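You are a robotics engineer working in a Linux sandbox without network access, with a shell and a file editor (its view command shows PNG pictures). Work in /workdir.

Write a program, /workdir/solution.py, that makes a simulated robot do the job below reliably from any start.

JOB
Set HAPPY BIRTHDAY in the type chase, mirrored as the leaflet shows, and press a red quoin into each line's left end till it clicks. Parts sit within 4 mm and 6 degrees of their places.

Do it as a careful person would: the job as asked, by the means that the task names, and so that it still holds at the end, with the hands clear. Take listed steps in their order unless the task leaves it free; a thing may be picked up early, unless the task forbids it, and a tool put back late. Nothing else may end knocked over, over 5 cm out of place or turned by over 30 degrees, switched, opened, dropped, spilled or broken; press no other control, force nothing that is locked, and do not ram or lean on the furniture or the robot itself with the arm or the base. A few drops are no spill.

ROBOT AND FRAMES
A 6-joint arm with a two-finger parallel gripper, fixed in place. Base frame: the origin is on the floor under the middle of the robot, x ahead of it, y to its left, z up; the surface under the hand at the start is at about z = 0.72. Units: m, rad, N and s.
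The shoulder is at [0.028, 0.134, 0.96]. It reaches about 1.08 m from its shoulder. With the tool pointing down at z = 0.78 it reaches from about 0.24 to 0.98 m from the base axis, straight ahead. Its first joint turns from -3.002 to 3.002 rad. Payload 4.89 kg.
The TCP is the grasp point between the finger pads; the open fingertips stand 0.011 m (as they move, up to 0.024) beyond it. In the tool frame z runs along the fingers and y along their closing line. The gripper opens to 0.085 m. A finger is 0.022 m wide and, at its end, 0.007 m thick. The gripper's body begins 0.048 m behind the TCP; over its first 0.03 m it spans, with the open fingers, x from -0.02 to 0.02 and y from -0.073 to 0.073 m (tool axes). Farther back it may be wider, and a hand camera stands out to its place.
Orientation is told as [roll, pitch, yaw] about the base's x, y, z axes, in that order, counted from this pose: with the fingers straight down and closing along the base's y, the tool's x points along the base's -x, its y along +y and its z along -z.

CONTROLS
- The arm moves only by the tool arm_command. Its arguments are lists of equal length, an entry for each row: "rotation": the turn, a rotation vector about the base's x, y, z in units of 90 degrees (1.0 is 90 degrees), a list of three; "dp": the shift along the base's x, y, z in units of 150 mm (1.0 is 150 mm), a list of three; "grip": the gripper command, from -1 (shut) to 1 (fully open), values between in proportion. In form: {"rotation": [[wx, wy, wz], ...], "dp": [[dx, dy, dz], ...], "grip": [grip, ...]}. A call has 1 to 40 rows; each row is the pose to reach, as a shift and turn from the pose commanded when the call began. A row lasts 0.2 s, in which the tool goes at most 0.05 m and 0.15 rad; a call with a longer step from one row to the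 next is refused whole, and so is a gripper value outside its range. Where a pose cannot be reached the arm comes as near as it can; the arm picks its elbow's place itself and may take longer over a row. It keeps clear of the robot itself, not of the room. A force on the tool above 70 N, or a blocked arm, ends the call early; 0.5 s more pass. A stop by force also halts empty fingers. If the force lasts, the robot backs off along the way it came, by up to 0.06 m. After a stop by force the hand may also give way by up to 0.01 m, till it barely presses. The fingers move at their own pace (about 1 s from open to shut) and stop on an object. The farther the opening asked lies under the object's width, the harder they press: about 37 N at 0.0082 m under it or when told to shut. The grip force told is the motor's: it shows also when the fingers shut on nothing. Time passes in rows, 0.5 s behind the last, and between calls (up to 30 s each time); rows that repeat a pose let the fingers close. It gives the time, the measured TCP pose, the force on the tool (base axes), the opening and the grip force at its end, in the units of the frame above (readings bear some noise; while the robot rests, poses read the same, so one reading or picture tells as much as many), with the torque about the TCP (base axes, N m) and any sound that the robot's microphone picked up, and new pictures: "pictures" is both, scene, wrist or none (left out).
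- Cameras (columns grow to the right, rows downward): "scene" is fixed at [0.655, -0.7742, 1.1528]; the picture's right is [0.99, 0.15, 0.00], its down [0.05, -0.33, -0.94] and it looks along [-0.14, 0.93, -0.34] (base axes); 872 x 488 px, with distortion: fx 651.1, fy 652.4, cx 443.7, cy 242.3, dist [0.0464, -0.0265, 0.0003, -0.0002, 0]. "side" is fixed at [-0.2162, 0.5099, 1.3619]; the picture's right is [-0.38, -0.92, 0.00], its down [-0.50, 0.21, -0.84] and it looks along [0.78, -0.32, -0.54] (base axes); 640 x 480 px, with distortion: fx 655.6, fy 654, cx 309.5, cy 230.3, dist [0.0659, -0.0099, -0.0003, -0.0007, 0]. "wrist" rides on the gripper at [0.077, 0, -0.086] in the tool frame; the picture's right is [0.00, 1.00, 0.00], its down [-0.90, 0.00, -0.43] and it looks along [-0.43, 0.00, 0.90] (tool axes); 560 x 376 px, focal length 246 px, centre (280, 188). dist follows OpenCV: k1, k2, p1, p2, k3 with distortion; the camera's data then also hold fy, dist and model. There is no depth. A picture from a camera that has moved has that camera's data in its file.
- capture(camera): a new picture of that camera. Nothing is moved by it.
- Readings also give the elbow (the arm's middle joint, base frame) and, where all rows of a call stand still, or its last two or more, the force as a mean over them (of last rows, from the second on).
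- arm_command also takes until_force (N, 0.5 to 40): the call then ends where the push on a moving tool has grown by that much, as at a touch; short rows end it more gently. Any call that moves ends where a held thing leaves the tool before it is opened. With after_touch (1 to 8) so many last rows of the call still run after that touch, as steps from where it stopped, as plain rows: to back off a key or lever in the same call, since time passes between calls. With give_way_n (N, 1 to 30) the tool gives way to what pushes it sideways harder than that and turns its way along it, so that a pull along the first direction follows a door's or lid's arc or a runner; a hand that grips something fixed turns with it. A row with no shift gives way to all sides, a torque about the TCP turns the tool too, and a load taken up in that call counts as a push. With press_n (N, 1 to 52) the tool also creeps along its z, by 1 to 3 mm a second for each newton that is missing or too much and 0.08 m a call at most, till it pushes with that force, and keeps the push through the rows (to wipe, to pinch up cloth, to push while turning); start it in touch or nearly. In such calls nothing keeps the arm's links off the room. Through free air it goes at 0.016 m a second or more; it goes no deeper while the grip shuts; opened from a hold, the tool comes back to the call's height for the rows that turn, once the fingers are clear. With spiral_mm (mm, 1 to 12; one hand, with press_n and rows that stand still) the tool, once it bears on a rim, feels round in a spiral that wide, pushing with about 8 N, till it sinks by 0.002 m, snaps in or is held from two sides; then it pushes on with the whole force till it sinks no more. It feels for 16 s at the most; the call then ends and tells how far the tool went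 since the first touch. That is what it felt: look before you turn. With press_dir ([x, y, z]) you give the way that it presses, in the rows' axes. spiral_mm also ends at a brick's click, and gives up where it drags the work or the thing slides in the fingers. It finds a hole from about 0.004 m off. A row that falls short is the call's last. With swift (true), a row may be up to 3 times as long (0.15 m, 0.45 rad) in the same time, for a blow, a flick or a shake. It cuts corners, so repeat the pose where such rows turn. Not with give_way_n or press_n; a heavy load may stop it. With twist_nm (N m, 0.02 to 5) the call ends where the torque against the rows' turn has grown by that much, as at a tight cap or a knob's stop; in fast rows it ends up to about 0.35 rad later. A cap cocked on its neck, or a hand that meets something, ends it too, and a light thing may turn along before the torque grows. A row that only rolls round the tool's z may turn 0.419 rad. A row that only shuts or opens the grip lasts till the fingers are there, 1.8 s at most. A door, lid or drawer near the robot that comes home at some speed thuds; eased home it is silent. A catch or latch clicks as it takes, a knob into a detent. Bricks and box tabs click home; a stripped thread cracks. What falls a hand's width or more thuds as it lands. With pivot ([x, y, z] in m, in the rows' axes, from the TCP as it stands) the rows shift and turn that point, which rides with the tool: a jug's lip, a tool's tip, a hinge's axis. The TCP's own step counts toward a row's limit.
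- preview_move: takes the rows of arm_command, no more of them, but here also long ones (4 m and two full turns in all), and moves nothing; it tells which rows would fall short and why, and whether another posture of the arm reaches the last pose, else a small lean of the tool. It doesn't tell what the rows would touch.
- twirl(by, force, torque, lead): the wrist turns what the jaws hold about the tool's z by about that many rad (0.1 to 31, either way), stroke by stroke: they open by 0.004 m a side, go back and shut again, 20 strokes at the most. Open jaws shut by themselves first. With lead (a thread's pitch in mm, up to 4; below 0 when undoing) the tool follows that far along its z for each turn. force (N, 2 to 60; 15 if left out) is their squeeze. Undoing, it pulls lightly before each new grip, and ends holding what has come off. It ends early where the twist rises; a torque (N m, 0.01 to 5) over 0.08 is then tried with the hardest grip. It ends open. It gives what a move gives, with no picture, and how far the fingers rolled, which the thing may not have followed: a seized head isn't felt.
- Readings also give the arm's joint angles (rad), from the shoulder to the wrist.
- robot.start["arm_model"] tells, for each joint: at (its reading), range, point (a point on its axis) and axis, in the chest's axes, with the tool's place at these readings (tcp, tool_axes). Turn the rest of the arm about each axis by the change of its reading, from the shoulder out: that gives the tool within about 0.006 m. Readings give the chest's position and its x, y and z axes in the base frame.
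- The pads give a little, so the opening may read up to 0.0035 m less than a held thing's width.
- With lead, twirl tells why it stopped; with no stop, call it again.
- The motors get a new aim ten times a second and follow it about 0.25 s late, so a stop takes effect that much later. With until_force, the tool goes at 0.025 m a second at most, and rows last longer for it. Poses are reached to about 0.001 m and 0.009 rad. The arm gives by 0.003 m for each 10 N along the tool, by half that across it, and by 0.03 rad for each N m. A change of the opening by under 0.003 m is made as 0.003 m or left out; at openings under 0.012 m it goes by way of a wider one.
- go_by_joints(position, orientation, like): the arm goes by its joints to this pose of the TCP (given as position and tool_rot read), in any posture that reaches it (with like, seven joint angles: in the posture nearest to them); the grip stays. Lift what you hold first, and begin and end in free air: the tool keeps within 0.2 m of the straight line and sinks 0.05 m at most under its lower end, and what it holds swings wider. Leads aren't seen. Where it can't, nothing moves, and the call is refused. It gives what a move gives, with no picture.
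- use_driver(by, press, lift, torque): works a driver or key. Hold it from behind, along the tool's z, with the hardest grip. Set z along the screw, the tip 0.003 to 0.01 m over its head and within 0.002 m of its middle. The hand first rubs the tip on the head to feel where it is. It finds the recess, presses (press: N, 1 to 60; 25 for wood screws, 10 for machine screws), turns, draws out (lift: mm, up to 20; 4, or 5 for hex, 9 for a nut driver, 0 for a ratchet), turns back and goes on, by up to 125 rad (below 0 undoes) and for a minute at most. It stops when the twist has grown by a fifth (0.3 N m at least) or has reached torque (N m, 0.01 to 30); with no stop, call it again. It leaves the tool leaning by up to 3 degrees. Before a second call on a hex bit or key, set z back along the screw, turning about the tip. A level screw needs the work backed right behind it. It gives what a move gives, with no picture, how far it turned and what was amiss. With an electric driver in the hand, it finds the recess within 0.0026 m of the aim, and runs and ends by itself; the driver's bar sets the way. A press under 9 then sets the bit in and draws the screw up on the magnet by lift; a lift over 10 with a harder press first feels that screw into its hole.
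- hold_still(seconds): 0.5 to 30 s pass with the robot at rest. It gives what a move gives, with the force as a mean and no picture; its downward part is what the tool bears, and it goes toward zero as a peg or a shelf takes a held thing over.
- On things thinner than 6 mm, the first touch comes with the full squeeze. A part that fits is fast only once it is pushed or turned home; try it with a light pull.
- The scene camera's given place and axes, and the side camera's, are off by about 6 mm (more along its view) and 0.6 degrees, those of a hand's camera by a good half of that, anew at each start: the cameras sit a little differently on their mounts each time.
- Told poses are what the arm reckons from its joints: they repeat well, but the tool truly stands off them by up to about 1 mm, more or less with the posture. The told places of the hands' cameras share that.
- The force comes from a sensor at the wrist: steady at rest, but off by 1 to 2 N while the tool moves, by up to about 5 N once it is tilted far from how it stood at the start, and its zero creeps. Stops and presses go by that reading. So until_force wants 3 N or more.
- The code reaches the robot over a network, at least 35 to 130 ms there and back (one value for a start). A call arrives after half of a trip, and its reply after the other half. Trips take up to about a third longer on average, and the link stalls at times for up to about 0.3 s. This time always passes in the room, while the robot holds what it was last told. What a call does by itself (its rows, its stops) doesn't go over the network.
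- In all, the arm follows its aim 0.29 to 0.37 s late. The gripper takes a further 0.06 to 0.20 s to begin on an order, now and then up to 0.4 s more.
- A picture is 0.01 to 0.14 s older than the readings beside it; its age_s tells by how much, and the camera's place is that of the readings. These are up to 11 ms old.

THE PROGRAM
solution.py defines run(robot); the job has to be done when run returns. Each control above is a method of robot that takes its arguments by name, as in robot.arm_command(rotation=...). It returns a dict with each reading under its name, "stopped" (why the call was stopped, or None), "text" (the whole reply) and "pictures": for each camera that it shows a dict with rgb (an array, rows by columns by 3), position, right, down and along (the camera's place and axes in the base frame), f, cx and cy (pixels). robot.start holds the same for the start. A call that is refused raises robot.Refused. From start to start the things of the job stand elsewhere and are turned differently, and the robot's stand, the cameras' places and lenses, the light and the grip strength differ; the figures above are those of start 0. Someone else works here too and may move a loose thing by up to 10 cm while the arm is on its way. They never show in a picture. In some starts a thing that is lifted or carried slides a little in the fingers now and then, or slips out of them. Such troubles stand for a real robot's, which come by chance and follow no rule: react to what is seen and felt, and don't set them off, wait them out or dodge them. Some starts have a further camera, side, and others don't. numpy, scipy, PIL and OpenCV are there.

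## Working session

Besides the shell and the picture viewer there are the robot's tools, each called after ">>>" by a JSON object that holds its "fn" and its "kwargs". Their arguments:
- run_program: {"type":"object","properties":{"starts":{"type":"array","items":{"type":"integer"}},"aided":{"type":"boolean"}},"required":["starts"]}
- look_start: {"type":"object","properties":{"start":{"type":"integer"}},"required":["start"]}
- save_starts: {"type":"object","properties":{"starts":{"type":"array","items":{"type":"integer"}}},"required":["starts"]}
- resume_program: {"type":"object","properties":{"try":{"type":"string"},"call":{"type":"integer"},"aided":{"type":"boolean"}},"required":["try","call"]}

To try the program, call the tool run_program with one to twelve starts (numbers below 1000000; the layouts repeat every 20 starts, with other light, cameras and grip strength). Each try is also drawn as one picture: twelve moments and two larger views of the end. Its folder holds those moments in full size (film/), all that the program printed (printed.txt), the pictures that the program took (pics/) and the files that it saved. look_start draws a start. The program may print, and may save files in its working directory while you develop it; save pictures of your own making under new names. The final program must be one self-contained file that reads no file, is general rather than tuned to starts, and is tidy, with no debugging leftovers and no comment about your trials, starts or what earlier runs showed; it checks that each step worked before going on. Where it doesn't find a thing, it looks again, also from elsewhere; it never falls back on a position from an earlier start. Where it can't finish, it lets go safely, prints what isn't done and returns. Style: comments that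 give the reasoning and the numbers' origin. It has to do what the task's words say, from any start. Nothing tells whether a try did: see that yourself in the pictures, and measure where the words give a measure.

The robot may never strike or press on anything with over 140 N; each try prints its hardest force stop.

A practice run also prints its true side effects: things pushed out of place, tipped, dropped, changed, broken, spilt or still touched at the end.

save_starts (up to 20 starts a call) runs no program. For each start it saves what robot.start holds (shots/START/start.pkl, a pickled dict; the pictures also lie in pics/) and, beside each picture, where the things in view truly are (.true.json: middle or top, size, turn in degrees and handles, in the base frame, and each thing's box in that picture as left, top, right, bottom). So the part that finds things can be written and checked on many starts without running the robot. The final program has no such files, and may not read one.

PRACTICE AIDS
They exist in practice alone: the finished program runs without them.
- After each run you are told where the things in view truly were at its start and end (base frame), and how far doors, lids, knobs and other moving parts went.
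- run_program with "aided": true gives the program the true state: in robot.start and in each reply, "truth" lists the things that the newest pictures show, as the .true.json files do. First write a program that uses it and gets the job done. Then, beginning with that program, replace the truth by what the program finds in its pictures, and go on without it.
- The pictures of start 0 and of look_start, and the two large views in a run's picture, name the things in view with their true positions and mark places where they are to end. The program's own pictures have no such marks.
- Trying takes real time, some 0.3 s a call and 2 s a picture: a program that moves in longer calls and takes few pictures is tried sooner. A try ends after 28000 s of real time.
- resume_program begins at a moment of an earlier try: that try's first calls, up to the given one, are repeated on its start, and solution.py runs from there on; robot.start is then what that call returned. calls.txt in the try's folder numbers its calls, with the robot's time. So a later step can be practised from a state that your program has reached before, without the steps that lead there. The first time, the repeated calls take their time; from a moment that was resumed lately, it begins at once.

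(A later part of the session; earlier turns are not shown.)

View /workdir/w/m.png

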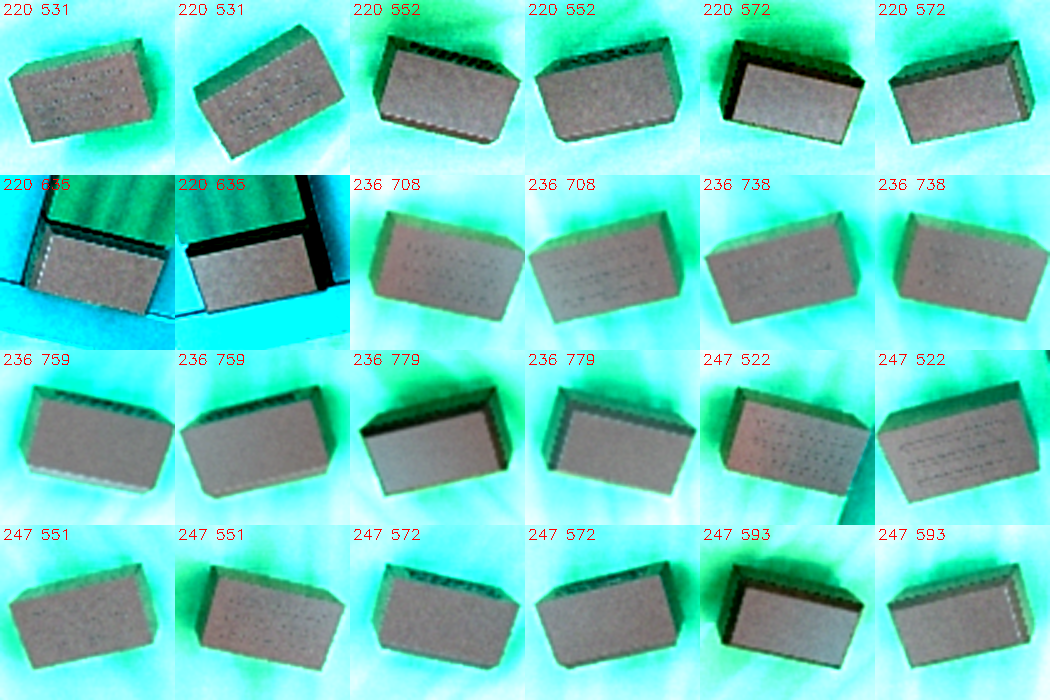

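```bash
cd /workdir; wc -l src/*.py; cat w/build.sh; ls w runs | head -120
```

```text
  127 src/a_head.py
  101 src/b_view.py
  258 src/c_site.py
  177 src/d_part.py
  201 src/e_find.py
  119 src/f_arm.py
   81 src/g_hold.py
  500 src/h_job.py
 1564 total
cd /workdir; if [ "$1" = final ]; then cat src/*.py > solution.py; else cat src/*.py w/dev.py > solution.py; fi; python -m py_compile solution.py && wc -l solution.py
runs:
002_start1
003_start1
004_start1
005_start7
005_start9
006_start103
006_start104
006_start110
006_start111
006_start114
006_start115
006_start116
006_start119
007_start2
008_start2
009_start202
009_start203
010_start222
010_start223
010_start225
010_start228
011_start221
011_start227
011_start229
011_start231
011_start235
012_start220
012_start224
012_start226
012_start230
012_start232
012_start233
012_start234
012_start236
012_start247
012_start251

w:
base.py
build.sh
c.py
cache_231.pkl
cal.pkl
cal2.pkl
collect.py
dev.py
ed.py
glyphs.pkl
ih.py
leaf.png
lib.py
lib2.py
m.png
m0.png
m2.py
mech.py
mech2.py
mont.py
p1.py
p2.py
p3.py
p4.py
q1.py
q2.py
q3.py
qq.py
quoins.pkl
r1.txt
r2.txt
rect.py
reg.py
rp.py
sc0.png
sc1.png
t1.py
t2.py
t3.py
t3b.py
t4.py
t5.py
t6.py
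t7.py
t7b.py
t8.py
t9.py
touch.py
tr.py
vis0.py
wr0.png
wr1.png
x1.npy
z.py
```

```bash
cd /workdir; cat src/a_head.py src/b_view.py
```

```text
"""Set HAPPY BIRTHDAY, mirrored, in the type chase and lock both lines with the red quoins.

The chase is found in the start pictures and then serves as the target that calibrates the hand
camera. The parts are found by laying a drawn model of each over the hand camera's pictures. A part
that is tilted, lies on its side, is hemmed in or is at the edge of the reach is first put down
upright on a free spot. Every part is looked at before it is taken, in the hand, and once it is set.
Units are m, rad and N; a pose is a 4 x 4 matrix in the base frame.
"""
import functools
import itertools

import cv2
import numpy as np
from scipy.optimize import least_squares
from scipy.spatial.transform import Rotation

# ------------------------------------------------------------------------------------------------
# The kit. Sizes were measured in rectified close-ups, heights by touch.
# Chase frame: origin in the middle of the frame's top, x toward the brass marks (the lines' right
# ends), y toward the upper line. A part's frame: origin in the middle of its underside, y toward
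# the letter's head, z out of its face. A set part has the axes of the chase.
# ------------------------------------------------------------------------------------------------
TABLE_GUESS = 0.72              # from the task; only used until the chase has been touched
STAND_RADIUS = 0.21             # takes in the corners of the robot's own stand
BOARD_THICK = 0.009
CHASE_HEIGHT = 0.015
CHASE_HALF = np.array([0.1266, 0.0646])
CHANNEL_DEPTH = 0.010
CHANNEL_END = 0.1115            # the channels run from -x to +x of this
BODY = 0.036                    # every part's size across the line
SHOULDER = 0.020                # height of a block's wooden body
FACE = 0.0233                   # height of a letter's raised face
WIDTH = {"A": 0.0295, "B": 0.0255, "D": 0.0275, "H": 0.028, "I": 0.013, "P": 0.0243, "R": 0.0262,
         "T": 0.0235, "Y": 0.027, "spacer": 0.0332, "quoin": 0.020}
PLAIN_HEIGHT = {"spacer": 0.0187, "quoin": 0.020}
QUOIN_TRAVEL = 0.0015           # a quoin stands this far over the channel's floor till it clicks
# The leaflet's steps 2 and 3: each line's y and its parts from the right end leftward.
LINES = ((0.0308, ("spacer", "H", "A", "P", "P", "Y", "spacer")), (-0.0308, tuple("BIRTHDAY")))
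# Outlines of the mirrored faces, then of their holes, as x y pairs in mm.
GLYPHS = {
    "A": ("-13.2 -16 -5.4 -16 -4.3 -11.3 4.3 -11.3 5.4 -16 13.2 -16 4.7 16 -4.7 16",
          "-2.7 -4.3 0 7.5 2.7 -4.3"),
    "B": ("11.3 -16 11.3 16 -3.5 16 -7.3 15 -9.7 12.5 -10.7 8.5 -10.2 4.5 -8.8 2 -6.9 0.6 -9.3 -1 "
          "-10.8 -3.5 -11.3 -7.5 -10.5 -11.8 -8 -14.8 -4 -16",
          "3.6 3.4 -1.5 3.4 -3 4.7 -3 7.7 -1.5 9 3.6 9", "3.6 -8.7 -2 -8.7 -3.6 -7.3 -3.6 -4.4 -2 -3 3.6 -3"),
    "D": ("12.2 -16 12.2 16 1 16 -4 15 -8 12.3 -10.8 7.8 -12.2 2.5 -12.2 -2.5 -10.8 -8 -8 -12.4 -4 -15 1 -16",
          "4.1 -8.4 0.5 -8.2 -2.2 -6.5 -3.8 -2.5 -3.8 2.5 -2.2 6.5 0.5 8.2 4.1 8.4"),
    "H": ("-12.6 -16 -4.4 -16 -4.4 -3.9 4.4 -3.9 4.4 -16 12.6 -16 12.6 16 4.4 16 4.4 3.9 -4.4 3.9 -4.4 16 -12.6 16",),
    "I": ("-5 -16 5 -16 5 16 -5 16",),
    "P": ("10.6 -16 10.6 16 -2.5 16 -6.5 14.7 -9.4 11.3 -10.6 7 -10.6 3.5 -9.4 -1 -6.5 -4.3 -2.5 -5.6 2.8 -5.6 2.8 -16",
          "2.8 1.7 -1 1.7 -2.6 3.3 -2.6 6.8 -1 8.4 2.8 8.4"),
    "R": ("11.6 -16 11.6 16 -3 16 -7 14.8 -9.8 11.5 -10.8 7 -10.2 2.5 -8.7 -0.5 -6.5 -2.5 -11.6 -16 -3.5 -16 "
          "0.7 -4.2 3.8 -4.2 3.8 -16", "3.8 3 -1.3 3 -3 4.5 -3 7.4 -1.3 8.9 3.8 8.9"),
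    "T": ("-3.3 -16 3.3 -16 3.3 7.7 10.2 7.7 10.2 16 -10.2 16 -10.2 7.7 -3.3 7.7",),
    "Y": ("-3.6 -16 3.6 -16 3.6 -3.3 11.9 16 4.3 16 0 6.2 -4.3 16 -11.9 16 -3.6 -3.3",),
}
OUTLINES = {kind: [np.array(ring.split(), float).reshape(-1, 2) / 1000 for ring in rings]
            for kind, rings in GLYPHS.items()}

# ------------------------------------------------------------------------------------------------
# Geometry
# ------------------------------------------------------------------------------------------------
UP = np.array([0.0, 0.0, 1.0])
DOWNWARD = np.diag([-1.0, 1.0, -1.0])       # the tool's axes at roll = pitch = yaw = 0
AXES = np.vstack([np.eye(3), -np.eye(3)])
CORNERS = np.array(list(itertools.product((0, 1), repeat=3)), float)


def pose(position=(0, 0, 0), rotvec=(0, 0, 0)):
    result = np.eye(4)
    result[:3, :3] = Rotation.from_rotvec(rotvec).as_matrix()
    result[:3, 3] = position
    return result


def flat(position, yaw):
    return pose(position, (0, 0, yaw))


def carry(frame, points):
    """Points given in a frame, told in the frame that this one is given in."""
    return np.asarray(points) @ frame[:3, :3].T + frame[:3, 3]


def shifted(frame, shift):
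    return pose(shift) @ frame


def turned(frame, rotvec, pivot):
    return pose(pivot, rotvec) @ pose(-np.asarray(pivot)) @ frame


def rotvec_of(matrix):
    return Rotation.from_matrix(matrix[:3, :3]).as_rotvec()


def yaw_of(frame):
    return np.arctan2(frame[1, 0], frame[0, 0])


def wrap(angle, period=2 * np.pi):
    return (angle + period / 2) % period - period / 2


def unit(vector):
    return vector / np.linalg.norm(vector, axis=-1, keepdims=True)


def norm(vector):
    return np.linalg.norm(vector, axis=-1)


def lean_of(direction, start=-UP):
    """The shortest turn that takes `start` to this direction."""
    axis = np.cross(start, direction)
    return axis * np.arctan2(norm(axis), start @ direction) / max(norm(axis), 1e-9)


def box_points(low, high, spacing):
    steps = [np.linspace(a, b, int(np.ceil((b - a) / spacing)) + 1) for a, b in zip(low, high)]
    return np.stack(np.meshgrid(*steps), -1).reshape(-1, 3)


def box_corners(low, high):
    return np.asarray(low) + CORNERS * np.subtract(high, low)


# ------------------------------------------------------------------------------------------------
# The gripper's shape, in the tool frame
# ------------------------------------------------------------------------------------------------
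FULL_OPENING = 0.085
FINGER_HALF = 0.011
CAMERA_PLACE = np.array([0.077, 0, -0.086])


def fingertip(opening):
    """How far the tips stand beyond the TCP: they swing on 57 mm links, from 24 mm shut to 11 open."""
    return np.sqrt(0.05715 ** 2 - (opening / 2 - 0.006) ** 2) - 0.0328


def finger_boxes(opening):
    """Tip, shank and linkage of both fingers, as (low, high) corners."""
    inner, tip = opening / 2, fingertip(opening)
    boxes = []
    for side in (-1, 1):
        for half, outer, start, end in ((FINGER_HALF, inner + 0.0075, tip - 0.018, tip),
                                        (FINGER_HALF, inner + 0.014, tip - 0.038, tip - 0.018),
                                        (0.015, inner + 0.030, -0.048, tip - 0.034)):
            y = sorted((side * inner, side * outer))
            boxes.append(((-half, y[0], start), (half, y[1], end)))
    return boxes


# ------------------------------------------------------------------------------------------------
# Pictures
# ------------------------------------------------------------------------------------------------
class View:
    """A picture with its camera. For the hand camera, `tool` and `opening` tell where the fingers are."""

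    def __init__(self, picture, mount=np.zeros(6), tool=None, opening=FULL_OPENING):
        self.rgb = picture["rgb"].astype(np.float32)
        self.size = np.array(self.rgb.shape[1::-1])
        self.focal = np.array([picture["f"], picture.get("fy", picture["f"])])
        self.centre = np.array([picture["cx"], picture["cy"]]) - 0.5
        self.distortion = picture.get("dist")
        axes = np.array([picture["right"], picture["down"], picture["along"]]).T
        # Counted from the tool's reading, the hand camera's place is in the frame that moves are made in.
        self.told = pose(picture["position"] if tool is None else carry(tool, CAMERA_PLACE), rotvec_of(axes))
        self.tool, self.opening = tool, opening
        self.remount(mount)

    def remount(self, mount):
        """Apply the calibration: a shift and a turn of the camera in its own axes."""
        self.frame = self.told @ pose(mount[:3], mount[3:])
        self.eye = self.frame[:3, 3]
        self._clear = None

    def project(self, points):
        local = (points - self.eye) @ self.frame[:3, :3]
        plane = local[..., :2] / np.maximum(local[..., 2:], 1e-3)
        if self.distortion is not None:
            r2 = np.minimum((plane ** 2).sum(-1, keepdims=True), 1.0)
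            plane = plane * (1 + self.distortion[0] * r2 + self.distortion[1] * r2 ** 2)
        return np.clip(plane * self.focal + self.centre, -5000, 5000)

    def lift(self, pixel, height):
        """The point at this height that a pixel of the hand camera shows."""
        ray = self.frame[:3, :3] @ np.append((pixel - self.centre) / self.focal, 1)
        return self.eye + ray * (height - self.eye[2]) / min(ray[2], -1e-3)

    @property
    def clear(self):
        """1 where the gripper doesn't hide the scene."""
        if self._clear is None:
            mask = np.ones(self.rgb.shape[:2], np.uint8)
            if self.tool is not None:
                for low, high in finger_boxes(self.opening) + [((-0.022, -0.075, -0.06), (0.022, 0.075, -0.04))]:
                    hull = cv2.convexHull(self.project(carry(self.tool, box_corners(low, high))).astype(np.int32))
                    cv2.fillConvexPoly(mask, hull, 0)
            self._clear = cv2.erode(mask, np.ones((5, 5), np.uint8)).astype(np.float32)
        return self._clear

    def shows(self, points):
        """The share of these points that is in the picture and not behind the gripper."""
        return float(sample(self.clear, self.project(points)[None], 0).mean())


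def sample(image, pixels, outside=np.nan):
    pixels = pixels.astype(np.float32)
    return cv2.remap(image, pixels[..., 0], pixels[..., 1], cv2.INTER_LINEAR,
                     borderMode=cv2.BORDER_CONSTANT, borderValue=(outside,) * 4)


def edge_field(image, step):
    """Edges as vectors at twice their direction's angle, so that the contrast's sign drops out.

    The length nears 1 where the image changes by well over `step` from one pixel to the next.
    """
    slope = (cv2.Sobel(image, -1, 1, 0) + 1j * cv2.Sobel(image, -1, 0, 1)) / 8
    field = (slope ** 2).reshape(*image.shape[:2], -1).sum(-1)
    field /= np.abs(field) + step ** 2
    return np.dstack([field.real, field.imag]).astype(np.float32)


def blur(image, sigma):
    return cv2.GaussianBlur(image, (0, 0), sigma) if sigma > 0 else image
```

```bash
cd /workdir; cat src/c_site.py
```

```text
# ------------------------------------------------------------------------------------------------
# The chase
# ------------------------------------------------------------------------------------------------
def yellowness(rgb):
    return (rgb[..., 0] - rgb[..., 2]) / (rgb.sum(-1) + 30)


def spot_chase(view, centre, radius, cell):
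    """The best match for a grey rectangle in a ring of wood: a score from 0 to 1, and its pose."""
    steps = np.arange(-int(radius / cell), int(radius / cell) + 1) * cell
    grid = np.stack(np.broadcast_arrays(steps[None], steps[:, None], 0.0), -1)
    wood = np.clip(yellowness(view.rgb) / 0.12, 0, 1)       # the board reads about 0.12, steel below 0
    best = (-np.inf, None)
    for yaw in np.radians(np.arange(0, 180, 3)):
        points = carry(flat(centre, yaw), grid)
        plan = sample(wood, view.project(points), 0.5)

        def mean(x, y, width, depth):
            boxed = cv2.blur(plan, (round(width / cell), round(depth / cell)))
            return np.roll(boxed, (-round(y / cell), -round(x / cell)), (0, 1))

        quarters = list(itertools.product((-1, 1), repeat=2))
        ring = [mean(0.145 * x, 0, 0.02, 0.12) for x in (-1, 1)]
        ring += [mean(0.06 * x, 0.082 * y, 0.12, 0.02) for x, y in quarters]
        inner = [mean(0.06 * x, 0.03 * y, 0.12, 0.06) for x, y in quarters]
        score = (np.min(ring, 0) + np.mean(ring, 0) - np.max(inner, 0) - np.mean(inner, 0)) / 2
        peak = np.unravel_index(score.argmax(), score.shape)
        if score[peak] > best[0]:
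            best = (score[peak], flat(points[peak], yaw))
    return best


def chase_rim():
    """Points along the outer edge of the chase's top, and the outward direction at each."""
    points, outward = [], []
    for axis, side in itertools.product((0, 1), (-1, 1)):
        for share in np.linspace(-0.93, 0.93, 28 if axis else 14):
            points.append(np.append(CHASE_HALF * ((share, side) if axis else (side, share)), 0))
            outward.append(side * np.eye(3)[axis])
    return np.array(points), np.array(outward)


RIM, RIM_OUTWARD = chase_rim()


def find_rim(view, chase, reach, clear):
    """Where steel turns to wood within `reach` px of the rim: which points, their pixels and normals."""
    points, outward = carry(chase, RIM), RIM_OUTWARD @ chase[:3, :3].T
    pixels = view.project(points)
    along = unit(view.project(points + 1e-4 * np.cross(UP, outward)) - pixels + 1e-9)
    across = along[:, ::-1] * [1, -1]
    across *= np.sign(((view.project(points + 1e-4 * outward) - pixels) * across).sum(1, keepdims=True))
    offsets = np.arange(-reach - 1, reach + 1.1, 0.25)
    lines = pixels[:, None] + offsets[:, None] * across[:, None]
    profile = np.mean([sample(view.rgb[..., 0] - view.rgb[..., 2], lines + k * along[:, None], 0)
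                       for k in range(-2, 3)], 0)
    rise = profile[:, 8:] - profile[:, :-8]
    weight = np.maximum(rise - 0.5 * rise.max(1, keepdims=True), 0) + 1e-9
    found = pixels + across * ((weight * offsets[4:-4]).sum(1) / weight.sum(1))[:, None]
    # An outer wall that faces the camera mirrors the board and makes the edge vague.
    usable = (rise.max(1) > 15) & (sample(clear, lines, 0).min(1) > 0.99) & (((view.eye - points) * outward).sum(1) < 0)
    return usable, found[usable], across[usable]


def fit_chase(views, chase, mount=None, reaches=(14, 8, 4, 2.5, 2.5), doubt=0.01, parts=()):
    """Fit the chase's place to its rim and, if a mount is given, the camera's mount along with it.

    Gives the chase, the mount and the number of rim points per picture that fit within 1 px.
    """
    clears = [view.clear * (1 - covered(parts, view)) for view in views]
    # Pulls toward the first guess, as weak as the doubt in it is large, settle what the pictures leave
    # open. The task puts the mount's error at about 4 mm and 0.006 rad; a rim point scatters by 0.3 px.
    spread = np.array([doubt, doubt, 3 * doubt] + ([] if mount is None else [0.004] * 3 + [0.006] * 3))
    values = np.zeros(3) if mount is None else np.r_[0, 0, 0, mount]

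    def apply(values):
        if mount is not None:
            for view in views:
                view.remount(values[3:])
        return chase @ flat((values[0], values[1], 0), values[2])

    def errors(values):
        points = carry(apply(values), RIM)
        return np.concatenate([((view.project(points[usable]) - found) * across).sum(1)
                               for view, (usable, found, across) in zip(views, rims)] + [0.3 * values / spread])

    for reach in reaches:
        current = apply(values)
        rims = [find_rim(view, current, reach, clear) for view, clear in zip(views, clears)]
        values = least_squares(errors, values, loss="soft_l1", f_scale=0.3, x_scale=1e-3).x
    support = (np.abs(errors(values)[:-len(values)]) < 1).sum() / len(views)
    return apply(values), values[3:], support


def facing_marks(chase, views):
    """The chase's pose with x toward the end that bears the two brass triangles."""
    def brass(side):
        marks = carry(chase, [(side * 0.1195, y, 0) for y, _ in LINES])
        return np.mean([sample(yellowness(view.rgb), view.project(marks)[None], 0).mean()
                        for view in views if view.shows(marks) > 0.99] or [0])

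    return chase if brass(1) > brass(-1) else chase @ flat((0, 0, 0), np.pi)


# ------------------------------------------------------------------------------------------------
# Colours
# ------------------------------------------------------------------------------------------------
# Means and spreads of (redness, yellowness, lightness) in log units. They are counted from the
# board's colour, which cancels the light and the camera's cast. Taken from labelled pictures.
COLOURS = {
    "board": (((0, 0.005, -0.03), (0.018, 0.045, 0.15)), ((0, 0.06, -0.33), (0.022, 0.055, 0.18))),
    "table": (((-0.24, -0.10, -0.27), (0.04, 0.035, 0.2)), ((-0.26, -0.08, -0.8), (0.06, 0.06, 0.35))),
    "steel": (((0.01, -0.27, -0.4), (0.03, 0.05, 0.5)),),
    "wall": (((-0.03, 0.08, -0.9), (0.08, 0.14, 0.35)),),           # the board's and the chase's sides
    "other": (((0.01, -0.17, -0.3), (0.03, 0.04, 0.5)), ((-0.23, 0.44, -0.35), (0.06, 0.1, 0.3))),
    "ink": (((0.11, -0.32, -0.85), (0.055, 0.07, 0.4)), ((0.06, -0.1, -1.5), (0.08, 0.15, 0.35))),
    "lit wood": (((-0.01, 0.07, -0.1), (0.028, 0.075, 0.25)),),
    "dim wood": (((0, 0.25, -0.58), (0.045, 0.075, 0.24)),),
    "spacer": (((0.17, -0.07, -0.58), (0.04, 0.1, 0.25)), ((0.16, 0.19, -1.35), (0.06, 0.08, 0.3))),
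    "quoin": (((0.68, -0.12, -0.6), (0.22, 0.17, 0.45)),),
}


def shades(rgb):
    logs = np.log(blur(rgb, 0.7) + 12)
    return logs @ np.array([[1, 0, 1 / 3], [-1.55, 1, 1 / 3], [0.55, -1, 1 / 3]], np.float32)


def likelihood(shade, name):
    """The density of a colour class, with wide tails for noise and mixed pixels."""
    return np.mean([(1 + (((shade - np.float32(mean)) / np.float32(spread)) ** 2).sum(-1) / 8) ** -5.5 / np.prod(spread)
                    for mean, spread in COLOURS[name]], 0).astype(np.float32)


# ------------------------------------------------------------------------------------------------
# The work top
# ------------------------------------------------------------------------------------------------
class Site:
    """What stays put: the chase, the board, and a map of other things such as the leaflet."""
    CELL = 0.003
    EXTENT = (0.63, 0.51)       # half the map's size, about the chase

    def __init__(self, chase, views):
        self.frame = self.chase = chase
        self.board_z = chase[2, 3] - CHASE_HEIGHT
        self.table_z = self.board_z - BOARD_THICK
        x, y = (np.arange(-extent, extent, self.CELL) for extent in self.EXTENT)
        self.grid = carry(chase, np.stack(np.broadcast_arrays(x[None], y[:, None], 0.0), -1))
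        self.behind = np.broadcast_to(y[:, None], self.grid.shape[:2])
        ring = carry(chase, RIM + 0.022 * RIM_OUTWARD - CHASE_HEIGHT * UP)
        self.white = np.nanmedian(np.vstack([sample(self.masked(view, shades(view.rgb)), view.project(ring)[None])[0]
                                             for view in views]), 0)
        self.bare = np.zeros(self.behind.shape, bool)
        # Till the pictures tell better, the leaflet may stand anywhere from 0.15 m behind the chase's middle.
        self.board, self.board_half = shifted(chase, -CHASE_HEIGHT * UP), np.array(self.EXTENT)
        self.raise_obstacles((self.behind > 0.15).astype(np.uint8), np.zeros(self.behind.shape, np.uint8))

    @staticmethod
    def masked(view, image):
        return np.where(view.clear.reshape(view.clear.shape + (1,) * (image.ndim - 2)) > 0, image, np.nan).astype(np.float32)

    def plan(self, view, image, height):
        """An image as it lies on the map at this height; NaN where the view doesn't show it."""
        return sample(self.masked(view, image), view.project(self.grid * [1, 1, 0] + height * UP))

    def in_the_open(self, view, height):
        """For each cell at this height, whether the view has the table or the board behind it."""
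        cells = self.grid * [1, 1, 0] + height * UP
        behind = view.eye + (cells - view.eye) * (view.eye[2] - self.table_z) / (view.eye[2] - height)
        return (self.foreign == 0) & (self.look_up(self.foreign, behind, 1) == 0)

    def look_up(self, chart, points, outside):
        cells = ((points - self.frame[:3, 3]) @ self.frame[:3, :2] + self.EXTENT) / self.CELL
        return sample(chart, cells.reshape(-1, *cells.shape[-2:]), outside).reshape(points.shape[:-1])

    def square(self, size):
        return np.ones((round(size / self.CELL) | 1,) * 2, np.uint8)

    def chart(self, views):
        """Find the board's outline, and take all that is neither board nor table for an obstacle."""
        seen = {"board": [], "table": [], "cloth": []}
        for view in views:
            shade = shades(view.rgb) - self.white
            rest = likelihood(shade, "dim wood") + likelihood(shade, "other") + 5
            seen["board"].append(self.plan(view, likelihood(shade, "board") > rest, self.board_z))
            seen["table"].append(self.plan(view, likelihood(shade, "table") > rest, self.table_z))
            seen["cloth"].append(self.plan(view, (shade[..., 0] < -0.12) & (shade[..., 1] > 0.25), self.table_z + 0.015))
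        votes = {name: np.nansum(plans, 0) / np.maximum(np.isfinite(plans).sum(0), 1) for name, plans in seen.items()}
        under_chase = outside_by(self.frame, CHASE_HALF + 0.012, self.grid) < 0
        wood = cv2.morphologyEx(((votes["board"] > 0.45) | under_chase).astype(np.uint8), cv2.MORPH_OPEN, self.square(0.027))
        pieces = cv2.connectedComponents(wood)[1]
        points = self.grid[pieces == pieces[under_chase][0]][:, :2]
        middle, size, angle = cv2.minAreaRect(points.astype(np.float32))
        self.board = flat((*middle, self.board_z), np.radians(angle))
        self.board_half = np.array(size) / 2

        self.bare |= (np.nan_to_num(seen["table"]).max(0) > 0.7) | (self.off_board(self.grid) < 0.004)
        self.bare &= (outside_by(self.frame, self.EXTENT, self.grid) < -0.06) & (norm(self.grid[..., :2]) > STAND_RADIUS)
        # What is thinner than 60 mm is a loose part; those are kept clear of by their models.
        foreign = cv2.morphologyEx((~self.bare).astype(np.uint8), cv2.MORPH_OPEN, self.square(0.06))
        cloth = cv2.morphologyEx((votes["cloth"] > 0.4).astype(np.uint8), cv2.MORPH_CLOSE, self.square(0.09))
        self.raise_obstacles(foreign, cv2.dilate(cloth, self.square(0.03)))

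    def raise_obstacles(self, foreign, cloth):
        """The folded cloth is 25 mm high and the tray 55. The leaflet leans back, rising 1.9 mm in each."""
        inward = cv2.distanceTransform(foreign * (1 - cloth) * (self.behind > 0.1), cv2.DIST_L2, 5) * self.CELL
        rise = np.where(cloth > 0, 0.025, np.clip(1.9 * inward, 0.055, 0.28))
        self.foreign, self.heights = foreign, (self.table_z + foreign * rise).astype(np.float32)

    def off_board(self, points):
        return outside_by(self.board, self.board_half, points)

    def floor(self, points):
        """The height of the table, the board or the chase under these points; their edges count 2 mm wider."""
        x, y = np.abs((points - self.chase[:3, 3]) @ self.chase[:3, :2]).T
        in_channel = (x < CHANNEL_END - 0.002) & (np.abs(y - LINES[0][0]) < BODY / 2 - 0.002)
        return np.where(outside_by(self.chase, CHASE_HALF, points) < 0.002, self.chase[2, 3] - CHANNEL_DEPTH * in_channel,
                        np.where(self.off_board(points) < 0.002, self.board_z, self.table_z))

    def ground(self, points):
        return np.maximum(self.floor(points), self.look_up(self.heights, points, self.table_z))

    def evidence(self, view):
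        """For each pixel, from -1 to 1: how much likelier wood, ink, spacer and quoin are than what lies behind.

        The last two channels hold the edges, which are all that tells a block's lit side from the board.
        """
        def region(frame, half, z, grow):
            mask = np.zeros(view.rgb.shape[:2], np.uint8)
            corners = np.array([(1, 1), (-1, 1), (-1, -1), (1, -1), (1, 1)]) * (half + grow)
            edge = np.linspace(corners[:-1], corners[1:], 20, axis=1).reshape(-1, 2)
            points = carry(frame, np.c_[edge, np.full(len(edge), z)])
            points = points[(points - view.eye) @ view.frame[:3, 2] > 0.03]
            if len(points) > 2:
                cv2.fillConvexPoly(mask, cv2.convexHull(view.project(points).astype(np.int32)), 1)
            return mask.astype(np.float32)

        shade = shades(view.rgb) - self.white
        board, board_core = (region(self.board, self.board_half, 0, grow) for grow in (0.005, -0.005))
        steel, steel_core = (region(self.chase, CHASE_HALF, 0, grow) for grow in (0.002, -0.002))
        walls = np.maximum(np.maximum(board, region(self.board, self.board_half, -BOARD_THICK, 0.005)) - board_core,
                           np.maximum(steel, region(self.chase, CHASE_HALF, -CHASE_HEIGHT, 0.003)) - steel_core)
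        behind = (board * (1 - steel_core) * likelihood(shade, "board") + steel * likelihood(shade, "steel")
                  + (1 - board_core) * (likelihood(shade, "table") + 0.2 * likelihood(shade, "other"))
                  + walls * likelihood(shade, "wall"))
        floor = 3       # the density of colours that fit no class
        # A block's lit top may look just like the board, so that colour hardly speaks against it.
        wood = np.max([likelihood(shade, "lit wood"), likelihood(shade, "dim wood"), 0.8 * likelihood(shade, "board")], 0)
        materials = np.dstack([wood] + [likelihood(shade, name) for name in ("ink", "spacer", "quoin")])
        odds = np.clip(np.log((materials + floor) / (behind[..., None] + floor)) / 3, -1, 1)
        return np.dstack([odds, edge_field(shade, 0.035)]) * view.clear[..., None]      # the grain stays under 0.02


def outside_by(frame, half, points):
    """How far points lie outside a rectangle, seen from above; below 0 within it."""
    return (np.abs((points - frame[:3, 3]) @ frame[:3, :2]) - half).max(-1)
```

```bash
cd /workdir; cat src/d_part.py src/e_find.py
```

```text
# ------------------------------------------------------------------------------------------------
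# Parts: a drawn model, fitted to pictures
# ------------------------------------------------------------------------------------------------
# The corners of each side of a box (see CORNERS), in the order -x, +x, -y, +y, -z, +z.
SIDES = ((0, 1, 3, 2), (4, 5, 7, 6), (0, 1, 5, 4), (2, 3, 7, 6), (0, 2, 6, 4), (1, 3, 7, 5))
GLYPH_WALL, GLYPH_FACE = 7, 8       # labels in a drawing; 0 is the background, 1 to 6 are the sides
FINE = 4                            # drawings are made this much finer than the picture


class Part:
    def __init__(self, kind, frame, sunk=0):
        """`sunk` is how much of its height a channel hides."""
        self.kind, self.frame, self.sunk = kind, frame, sunk
        self.letter = kind in OUTLINES
        self.width = WIDTH[kind]
        body = PLAIN_HEIGHT.get(kind, SHOULDER)
        self.low = np.array([-self.width / 2, -BODY / 2, 0])
        self.high = np.array([self.width / 2, BODY / 2, body])
        self.height = FACE if self.letter else body
        self.seen_closely = False

    def at(self, frame):
        return Part(self.kind, frame, self.sunk)

    @property
    def middle(self):
        return carry(self.frame, (self.low + self.high) / 2)

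    @property
    def corners(self):
        return carry(self.frame, box_corners(self.low, (*self.high[:2], self.height)))

    @property
    def tilt(self):
        return np.arccos(np.clip(self.frame[2, 2], -1, 1))

    @property
    def upper_axis(self):
        """The one of its own six directions that points up most."""
        return AXES[(AXES @ self.frame[2, :3]).argmax()]

    @property
    def upright(self):
        return self.upper_axis[2] > 0.5

    def draw(self, view, origin, size, fine=FINE):
        """The labels of what the camera sees of the part, in a window of its picture."""
        canvas = np.zeros((size[1] * fine, size[0] * fine), np.uint8)
        eye = (view.eye - self.frame[:3, 3]) @ self.frame[:3, :3]

        def pixels(points):         # with four bits behind the point, as OpenCV takes them
            return np.rint(((view.project(carry(self.frame, points)) - origin + 0.5) * fine - 0.5) * 16).astype(np.int32)

        def draw_body():            # from above, its outline ends where the foot's chamfer begins
            foot = max(self.sunk, 0.001 if self.letter else 0.002)
            corners = pixels(box_corners(self.low + foot * UP, self.high))
            for k, side in enumerate(SIDES):
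                if eye[k // 2] > self.high[k // 2] if k % 2 else eye[k // 2] < self.low[k // 2]:
                    cv2.fillConvexPoly(canvas, corners[list(side)], k + 1, shift=4)

        def draw_glyph():           # its walls as a stack of slices
            rings = OUTLINES[self.kind]
            ends = np.cumsum([len(ring) for ring in rings])[:-1]
            outline = np.vstack(rings)
            foot, face = (pixels(np.c_[outline, np.full(len(outline), z)]) for z in (SHOULDER, FACE))
            for share in np.linspace(0, 1, 5):
                label = GLYPH_FACE if share == 1 and eye[2] > FACE else GLYPH_WALL
                cv2.fillPoly(canvas, np.split((foot + share * (face - foot)).astype(np.int32), ends), label, shift=4)

        if self.letter and eye[2] <= SHOULDER:
            draw_glyph()
        draw_body()
        if self.letter and eye[2] > SHOULDER:
            draw_glyph()
        return canvas

    def window(self, view, margin):
        """Origin and size of the picture's window round the part, or None if little of it is in view."""
        pixels = view.project(self.corners)
        origin = np.maximum(np.floor(pixels.min(0)) - margin, 0).astype(int)
        size = np.minimum(np.ceil(pixels.max(0)) + margin, view.size).astype(int) - origin
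        return (origin, size) if size.min() > 2 * margin else None


def crop(image, origin, size):
    return image[origin[1]:origin[1] + size[1], origin[0]:origin[0] + size[0]]


class Overlay:
    """A part's drawing laid over one picture, in the colours that suit the picture best.

    Light, glare and colour cast vary, so each side's colour is solved for, and the background is
    continued inward from around the part. Only the places of the edges say where the part is.
    Rival guesses widen the area, so that all are judged on the same pixels.
    """
    LENS_BLUR = 0.8     # px

    def __init__(self, part, view, window, smoothing, rivals=()):
        self.view, self.window = view, window
        self.sigma = np.hypot(self.LENS_BLUR, smoothing)
        raw = crop(view.rgb, *window)
        clear = crop(view.clear, *window)
        self.seen = blur(raw * clear[..., None], smoothing) / (blur(clear, smoothing)[..., None] + 1e-6)
        canvas = part.draw(view, *window)
        labels = [k for k in range(1, 9) if (canvas == k).any()]
        cover = np.stack([self.shrink((canvas == k).astype(np.float32), 0) for k in labels or [1]], -1)
        inside = cover.sum(-1) > 0.02
        for rival in rivals:
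            inside |= rival.draw(view, *window, 1) > 0
        around = clear * (1 - cv2.dilate(inside.astype(np.float32), np.ones((3, 3), np.uint8)))
        self.background = ((blur(raw * around[..., None], 2) + 1e-3 * blur(raw * around[..., None], 8))
                           / (blur(around, 2) + 1e-3 * blur(around, 8) + 1e-9)[..., None])
        reach = 2 * int(self.sigma + 2) + 1
        self.used = (cv2.dilate(inside.astype(np.uint8), np.ones((reach, reach), np.uint8)) * clear) > 0
        cover = blur(cover, self.sigma).reshape(cover.shape)[self.used].astype(float)
        target = self.seen[self.used] - (1 - cover.sum(1, keepdims=True)) * self.background[self.used]
        mean = raw[inside].mean(0) if inside.any() else np.zeros(3)
        colours = mean + np.linalg.solve(cover.T @ cover + 2 * np.eye(cover.shape[1]),
                                         cover.T @ (target - cover.sum(1, keepdims=True) * mean))
        self.palette = np.tile(np.append(mean, 1), (9, 1)).astype(np.float32)
        self.palette[labels or [1], :3] = colours
        self.palette[0] = 0
        self.error = target - cover @ colours

    def shrink(self, fine, sigma):
        return blur(cv2.resize(fine, tuple(self.window[1]), interpolation=cv2.INTER_AREA), sigma)

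    def paint(self, part):
        painted = self.shrink(self.palette.take(part.draw(self.view, *self.window), axis=0), self.sigma)[self.used]
        return painted[:, :3] + (1 - painted[:, 3:]) * self.background[self.used]


def moved(part, step):
    """The part after a shift and a turn about its middle, given as six numbers in the base's axes."""
    return part.at(shifted(turned(part.frame, step[3:], part.middle), step[:3]))


SLIDING = np.eye(6)[[0, 1, 5]]      # the ways in which a part that lies flat can move
FREE = np.eye(6)


def fit_part(part, views, freedoms, smoothings=(2.5, 2.5, 1.2, 1.2, 0, 0)):
    """Gauss-Newton from blurred to sharp; pixels that are off by much more than 25 levels count less."""
    for smoothing in smoothings:
        normal, gradient = np.zeros((len(freedoms),) * 2), np.zeros(len(freedoms))
        probes = freedoms * np.repeat([0.0005, 0.0005 / 0.015], 3)      # each moves the edges by about 0.5 mm
        for view in views:
            window = part.window(view, 8)
            if window is None:
                continue
            overlay = Overlay(part, view, window, smoothing)
            slopes = np.array([(overlay.paint(moved(part, probe)) - overlay.paint(moved(part, -probe))) / 2
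                               for probe in probes]).reshape(len(probes), -1)
            weights = np.repeat(1 / (1 + (norm(overlay.error) / 25) ** 2), 3)
            normal += (slopes * weights) @ slopes.T
            gradient += (slopes * weights) @ overlay.error.ravel()
        step = np.linalg.solve(normal + (1e-3 * np.trace(normal) / len(normal) + 1) * np.eye(len(normal)), gradient)
        # Solving for the colours soaks up part of every error, so the steps come out short.
        part = moved(part, np.clip(1.5 * step, -10, 10) @ probes)
    return part


def misfits(rivals, views):
    """How far each of these guesses at one part is from the pictures, in levels per pixel."""
    windows = [(view, rivals[0].window(view, 14)) for view in views]
    return [np.concatenate([np.minimum(norm(Overlay(part, view, window, 0, rivals).error), 60)
                            for view, window in windows if window is not None] + [[60]]).mean() for part in rivals]


def covered(parts, view):
    """1 where the picture shows one of these parts."""
    mask = np.zeros(view.rgb.shape[:2], np.uint8)
    for part in parts:
        mask |= part.draw(view, np.zeros(2), view.size, 1)
    return cv2.dilate((mask > 0).astype(np.float32), np.ones((5, 5), np.uint8))


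# ------------------------------------------------------------------------------------------------
# Finding parts. Each view carries the site's evidence for the materials; a guess at a part scores
# the evidence under its drawing.
# ------------------------------------------------------------------------------------------------
RESTS = [pose(rotvec=np.multiply(turn, np.pi / 2))      # face up, on either side, on either end, face down
         for turn in ((0, 0, 0), (0, 1, 0), (0, -1, 0), (1, 0, 0), (-1, 0, 0), (2, 0, 0))]
STILL = np.zeros((1, 3))
MATERIALS, EDGES = (1, 0), (0, 1)                       # weights for a match on these alone
SYMMETRIC = ("H", "I", "spacer", "quoin")               # the same after a half turn


def centred(kind, orientation, middle):
    part = Part(kind, orientation)
    return part.at(shifted(orientation, middle - part.middle))


def lattice(across, upward, step):
    x, z = (np.arange(-round(reach / step), round(reach / step) + 1) * step for reach in (across, upward))
    return np.array(list(itertools.product(x, x, z)))


def match(part, views, shifts=STILL, weights=(1, 1)):
    """The part after the best of these shifts, its score, and the score that a perfect match would have.

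    The weights are those of the materials and of the edges.
    """
    material = [0, 1] if part.letter else [2, 2] if part.kind == "spacer" else [3, 3]
    # By label: the share of the body's and of the face's material, and a grey that makes each border an edge.
    palette = np.float32([(0, 0, 0)] + [(1, 0, 1 + side // 2) for side in range(6)] + [(0, 1, 4)] * 2)
    scores, full, middle, corners = np.zeros(len(shifts)), 1e-9, part.middle, part.corners
    for view in views:
        pixels = view.project(corners)
        origin = np.floor(pixels.min(0)).astype(int) - 3
        size = np.minimum(np.ceil(pixels.max(0)).astype(int) + 4 - origin, 250)
        drawing = cv2.resize(palette.take(part.draw(view, origin, size, 2), axis=0), tuple(size), interpolation=cv2.INTER_AREA)
        drawing = np.dstack([drawing[..., :2], edge_field(drawing[..., 2], 0.2)])
        template = drawing * np.repeat(np.float32(weights), 2)
        offsets = view.project(middle + shifts) - view.project(middle)
        margin = min(int(np.abs(offsets).max()) + 1, 100)
        patch = cv2.warpAffine(view.evidence, np.float32(np.c_[np.eye(2), margin - origin]), tuple(size + 2 * margin),
                               flags=cv2.INTER_NEAREST)[..., material + [4, 5]]
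        scores += sample(cv2.matchTemplate(patch, template, cv2.TM_CCORR), offsets[None] + margin, 0)[0]
        full += (template * drawing).sum() * view.shows(corners)
    return part.at(shifted(part.frame, shifts[scores.argmax()])), scores.max(), full


def best_views(views, point):
    """The three nearest views that show the space round a point."""
    around = point + box_corners(np.full(3, -0.015), np.full(3, 0.015))
    merit = [view.shows(around) ** 2 / norm(view.eye - point) for view in views]
    return [views[k] for k in np.argsort(merit)[::-1][:3] if merit[k] > 0.5]


def climb(part, views):
    """Turn and shift a guess for as long as that raises its score."""
    shifts = lattice(0.003, 0.003, 0.001)
    part, score, _ = match(part, views, shifts)
    for angle in (0.25, 0.1):
        for _ in range(4):
            better, high, _ = max((match(moved(part, np.r_[0, 0, 0, angle * axis]), views, shifts) for axis in AXES),
                                  key=lambda found: found[1])
            if high <= score:
                break
            part, score = better, high
    return part, score


def ranked(guesses, views, shifts):
    return [found[0] for found in sorted((match(guess, views, shifts) for guess in guesses), key=lambda found: -found[1])]


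def named(part, views, kinds, freedoms):
    """With the part's place and tilt known, let the kinds and their turns compete on the pictures."""
    turns = np.pi * np.vstack([STILL, UP / 2] if part.kind == "spacer" else [STILL, UP] if part.tilt < 0.8 else [STILL, np.eye(3)])
    guesses = [centred(kind, part.frame @ pose(rotvec=turn), part.middle) for kind in kinds for turn in turns
               if (kind in OUTLINES) == part.letter and not (kind in SYMMETRIC and turn[2] > 3)]
    rivals = ranked(guesses, views, lattice(0.003, 0 if part.upright else 0.003, 0.001))
    rivals = [fit_part(guess, views, freedoms, (1.5, 1.2, 0)) for guess in rivals[:4]
              if part.letter or guess.kind == rivals[0].kind]
    return rivals[np.argmin(misfits(rivals, views))]


def identify(point, views, kinds):
    """The kind and pose of the part near a point that two or more views show."""
    def all_round(kind, rest, step):
        return [centred(kind, flat((0, 0, 0), yaw) @ rest, point)
                for yaw in np.radians(np.arange(0, 180 if kind in SYMMETRIC and rest[2, 2] > 0.9 else 360, step))]

    def best_of(guesses, across, upward):
        climbed = [climb(guess, views) for guess in ranked(guesses, views[:2], lattice(across, upward, 0.0015))[:3]]
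        return max(climbed, key=lambda found: found[1])

    part, score = best_of([guess for kind in kinds for guess in all_round(kind, RESTS[0], 15)], 0.009, 0.006)
    if match(part, views, STILL, MATERIALS)[1] < 0.7 * within_reach(part, views):
        # A block that hides its face shows little but its width: the narrowest and the widest stand for all.
        letters = sorted(set(kinds) & set(OUTLINES), key=WIDTH.get)
        stand_ins = sorted(set(letters[:1] + letters[-1:]) | set(kinds) - set(letters))
        lying, high = best_of([guess for kind in stand_ins for rest in RESTS[1:] for guess in all_round(kind, rest, 12)],
                              0.018, 0.009)
        part = lying if high > score else part
    return part


def within_reach(part, views):
    """The score that the part would have if every pixel of it were of the likeliest material there."""
    return sum((np.maximum(view.evidence[..., :4].max(-1), 0) * covered([part], view)).sum() for view in views)


def ribs(part, views):
    """The depth of a quoin's three ribs, 5.2 mm apart, in the shading of its top; NaN if that isn't seen."""
    across = np.linspace(-0.0078, 0.0078, 48, endpoint=False)
    points = carry(part.frame, np.stack(np.broadcast_arrays(across, np.linspace(-0.012, 0.012, 40)[:, None], part.height), -1))
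    depths = []
    for view in views:
        if unit(view.eye - part.middle) @ part.frame[:3, 2] > 0.4 and view.shows(points.reshape(-1, 3)) > 0.99:
            shading = np.log(sample(view.rgb.sum(-1), view.project(points)).mean(0) + 1)
            shading -= np.polyval(np.polyfit(across, shading, 2), across)
            depths.append(2 * abs(np.mean(shading * np.exp(2j * np.pi * across / 0.0052))))
    return max(depths, default=np.nan)


def right_way_up(part, views):
    """Of the poses in which a plain part looks alike, the one that it has; a spacer is the same both ways up."""
    if part.letter:
        return part
    turns = np.arange(0, 2 * np.pi, np.pi if part.kind == "spacer" else np.pi / 2)
    poses = [centred(part.kind, part.frame @ pose(rotvec=(0, turn, 0)), part.middle) for turn in turns]
    poses = np.roll(poses, -np.argmin([guess.tilt for guess in poses]))
    if part.kind == "spacer" or norm(views[0].eye - part.middle) > 0.25:
        return poses[0]
    # Ribs shade a face by 1 to 3 %, grain by under 0.4 %. If no face in view has them, the next one round is tried.
    return poses[np.nan_to_num([ribs(guess, views) for guess in poses], nan=0.005).argmax()]


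def levelled(part, views, site):
    """If the part lies about flat, the same part fitted as lying just so. Only an edge can tilt it a little."""
    lean = lean_of(UP, part.frame[:3, :3] @ part.upper_axis)
    level = moved(part, np.r_[0, 0, 0, lean])
    floors = site.floor(level.middle + 0.75 * (level.corners - level.middle))
    drop = min(floors - level.corners[:, 2].min(), key=abs)
    if norm(lean) > (0.1 if np.ptp(floors) else 0.2) or abs(drop) > 0.005:
        return part
    return fit_part(level.at(shifted(level.frame, drop * UP)), views, SLIDING, (1.2, 0, 0))


def plausible(part, views):
    """Whether every view shows the part's edges there, and its materials account for most of what is seen."""
    edges, materials = (np.array([match(part, [view], STILL, weights)[1:] for view in views]) for weights in (EDGES, MATERIALS))
    score, area = materials.sum(0)
    # Parts show over half of their drawn edges; shadows and the table's rim under a third in some view.
    return ((edges[:, 0] > 0.2 * edges[:, 1]).all() and edges[:, 0].sum() > 0.4 * edges[:, 1].sum()
            and score > 0.6 * within_reach(part, views) - 0.15 * area)


def detect(site, views, fixed, guesses, kinds, centre, radius):
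    """The loose parts. Within the circle, guesses are tried on the views and new parts are sought."""
    def blank(parts):
        for view in views:
            view.evidence = view.evidence * (1 - covered(parts, view))[..., None]

    def settle(guess, near):
        part = named(fit_part(guess, near, FREE), near, kinds, FREE)
        part = right_way_up(levelled(part, near, site), near)
        part.seen_closely = norm(near[1].eye - part.middle) < 0.25
        # It has to rest on something: on the work top, or on the type in the chase.
        on_type = outside_by(site.chase, CHASE_HALF, part.middle) < 0
        gap = part.corners[:, 2].min() - site.floor(part.corners).max()
        rests = -0.02 < gap < 0.008 + FACE * on_type and site.look_up(site.foreign, part.corners, 1).mean() < 0.6
        return [part] if rests and plausible(part, near) else []

    for view in views:
        view.evidence = site.evidence(view)
    blank(fixed)
    found = []
    for guess in guesses:
        near = best_views(views, guess.middle)
        if len(near) < 2 or norm((guess.middle - centre)[:2]) > radius:
            found.append(guess)
        elif match(guess, near, lattice(0.004, 0, 0.002))[1] > 0:
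            # A distant look that agrees with an earlier close one adds nothing to it.
            found += [guess if guess.seen_closely > part.seen_closely and norm(part.middle - guess.middle) < 0.003 else part
                      for part in settle(guess, near)]
    blank(found)

    height = site.board_z + 0.01
    wanted = norm((site.grid - centre)[..., :2]) < radius
    # The leaflet shows parts too, and the floor may have the colour of wood.
    opens = [site.in_the_open(view, height) for view in views]
    for _ in range(40):
        plans = [site.plan(view, np.maximum(view.evidence[..., :4].max(-1), 0), height) * open_ for view, open_ in zip(views, opens)]
        counts = np.isfinite(plans).sum(0)
        heap = blur((np.nansum(plans, 0) / np.maximum(counts, 2)).astype(np.float32), 0.008 / site.CELL) * wanted * (counts > 1)
        if heap.max() < 0.1:        # a part heaps up 0.3 to 1, one that hides its face on the board 0.15
            break
        point = np.append(site.grid[np.unravel_index(heap.argmax(), heap.shape)][:2], height)
        near = best_views(views, point)
        new = settle(identify(point, near, kinds), near) if len(near) > 1 else []
        found += new
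        blank(new)
        wanted &= norm((site.grid - point)[..., :2]) > 0.015
    return found
```

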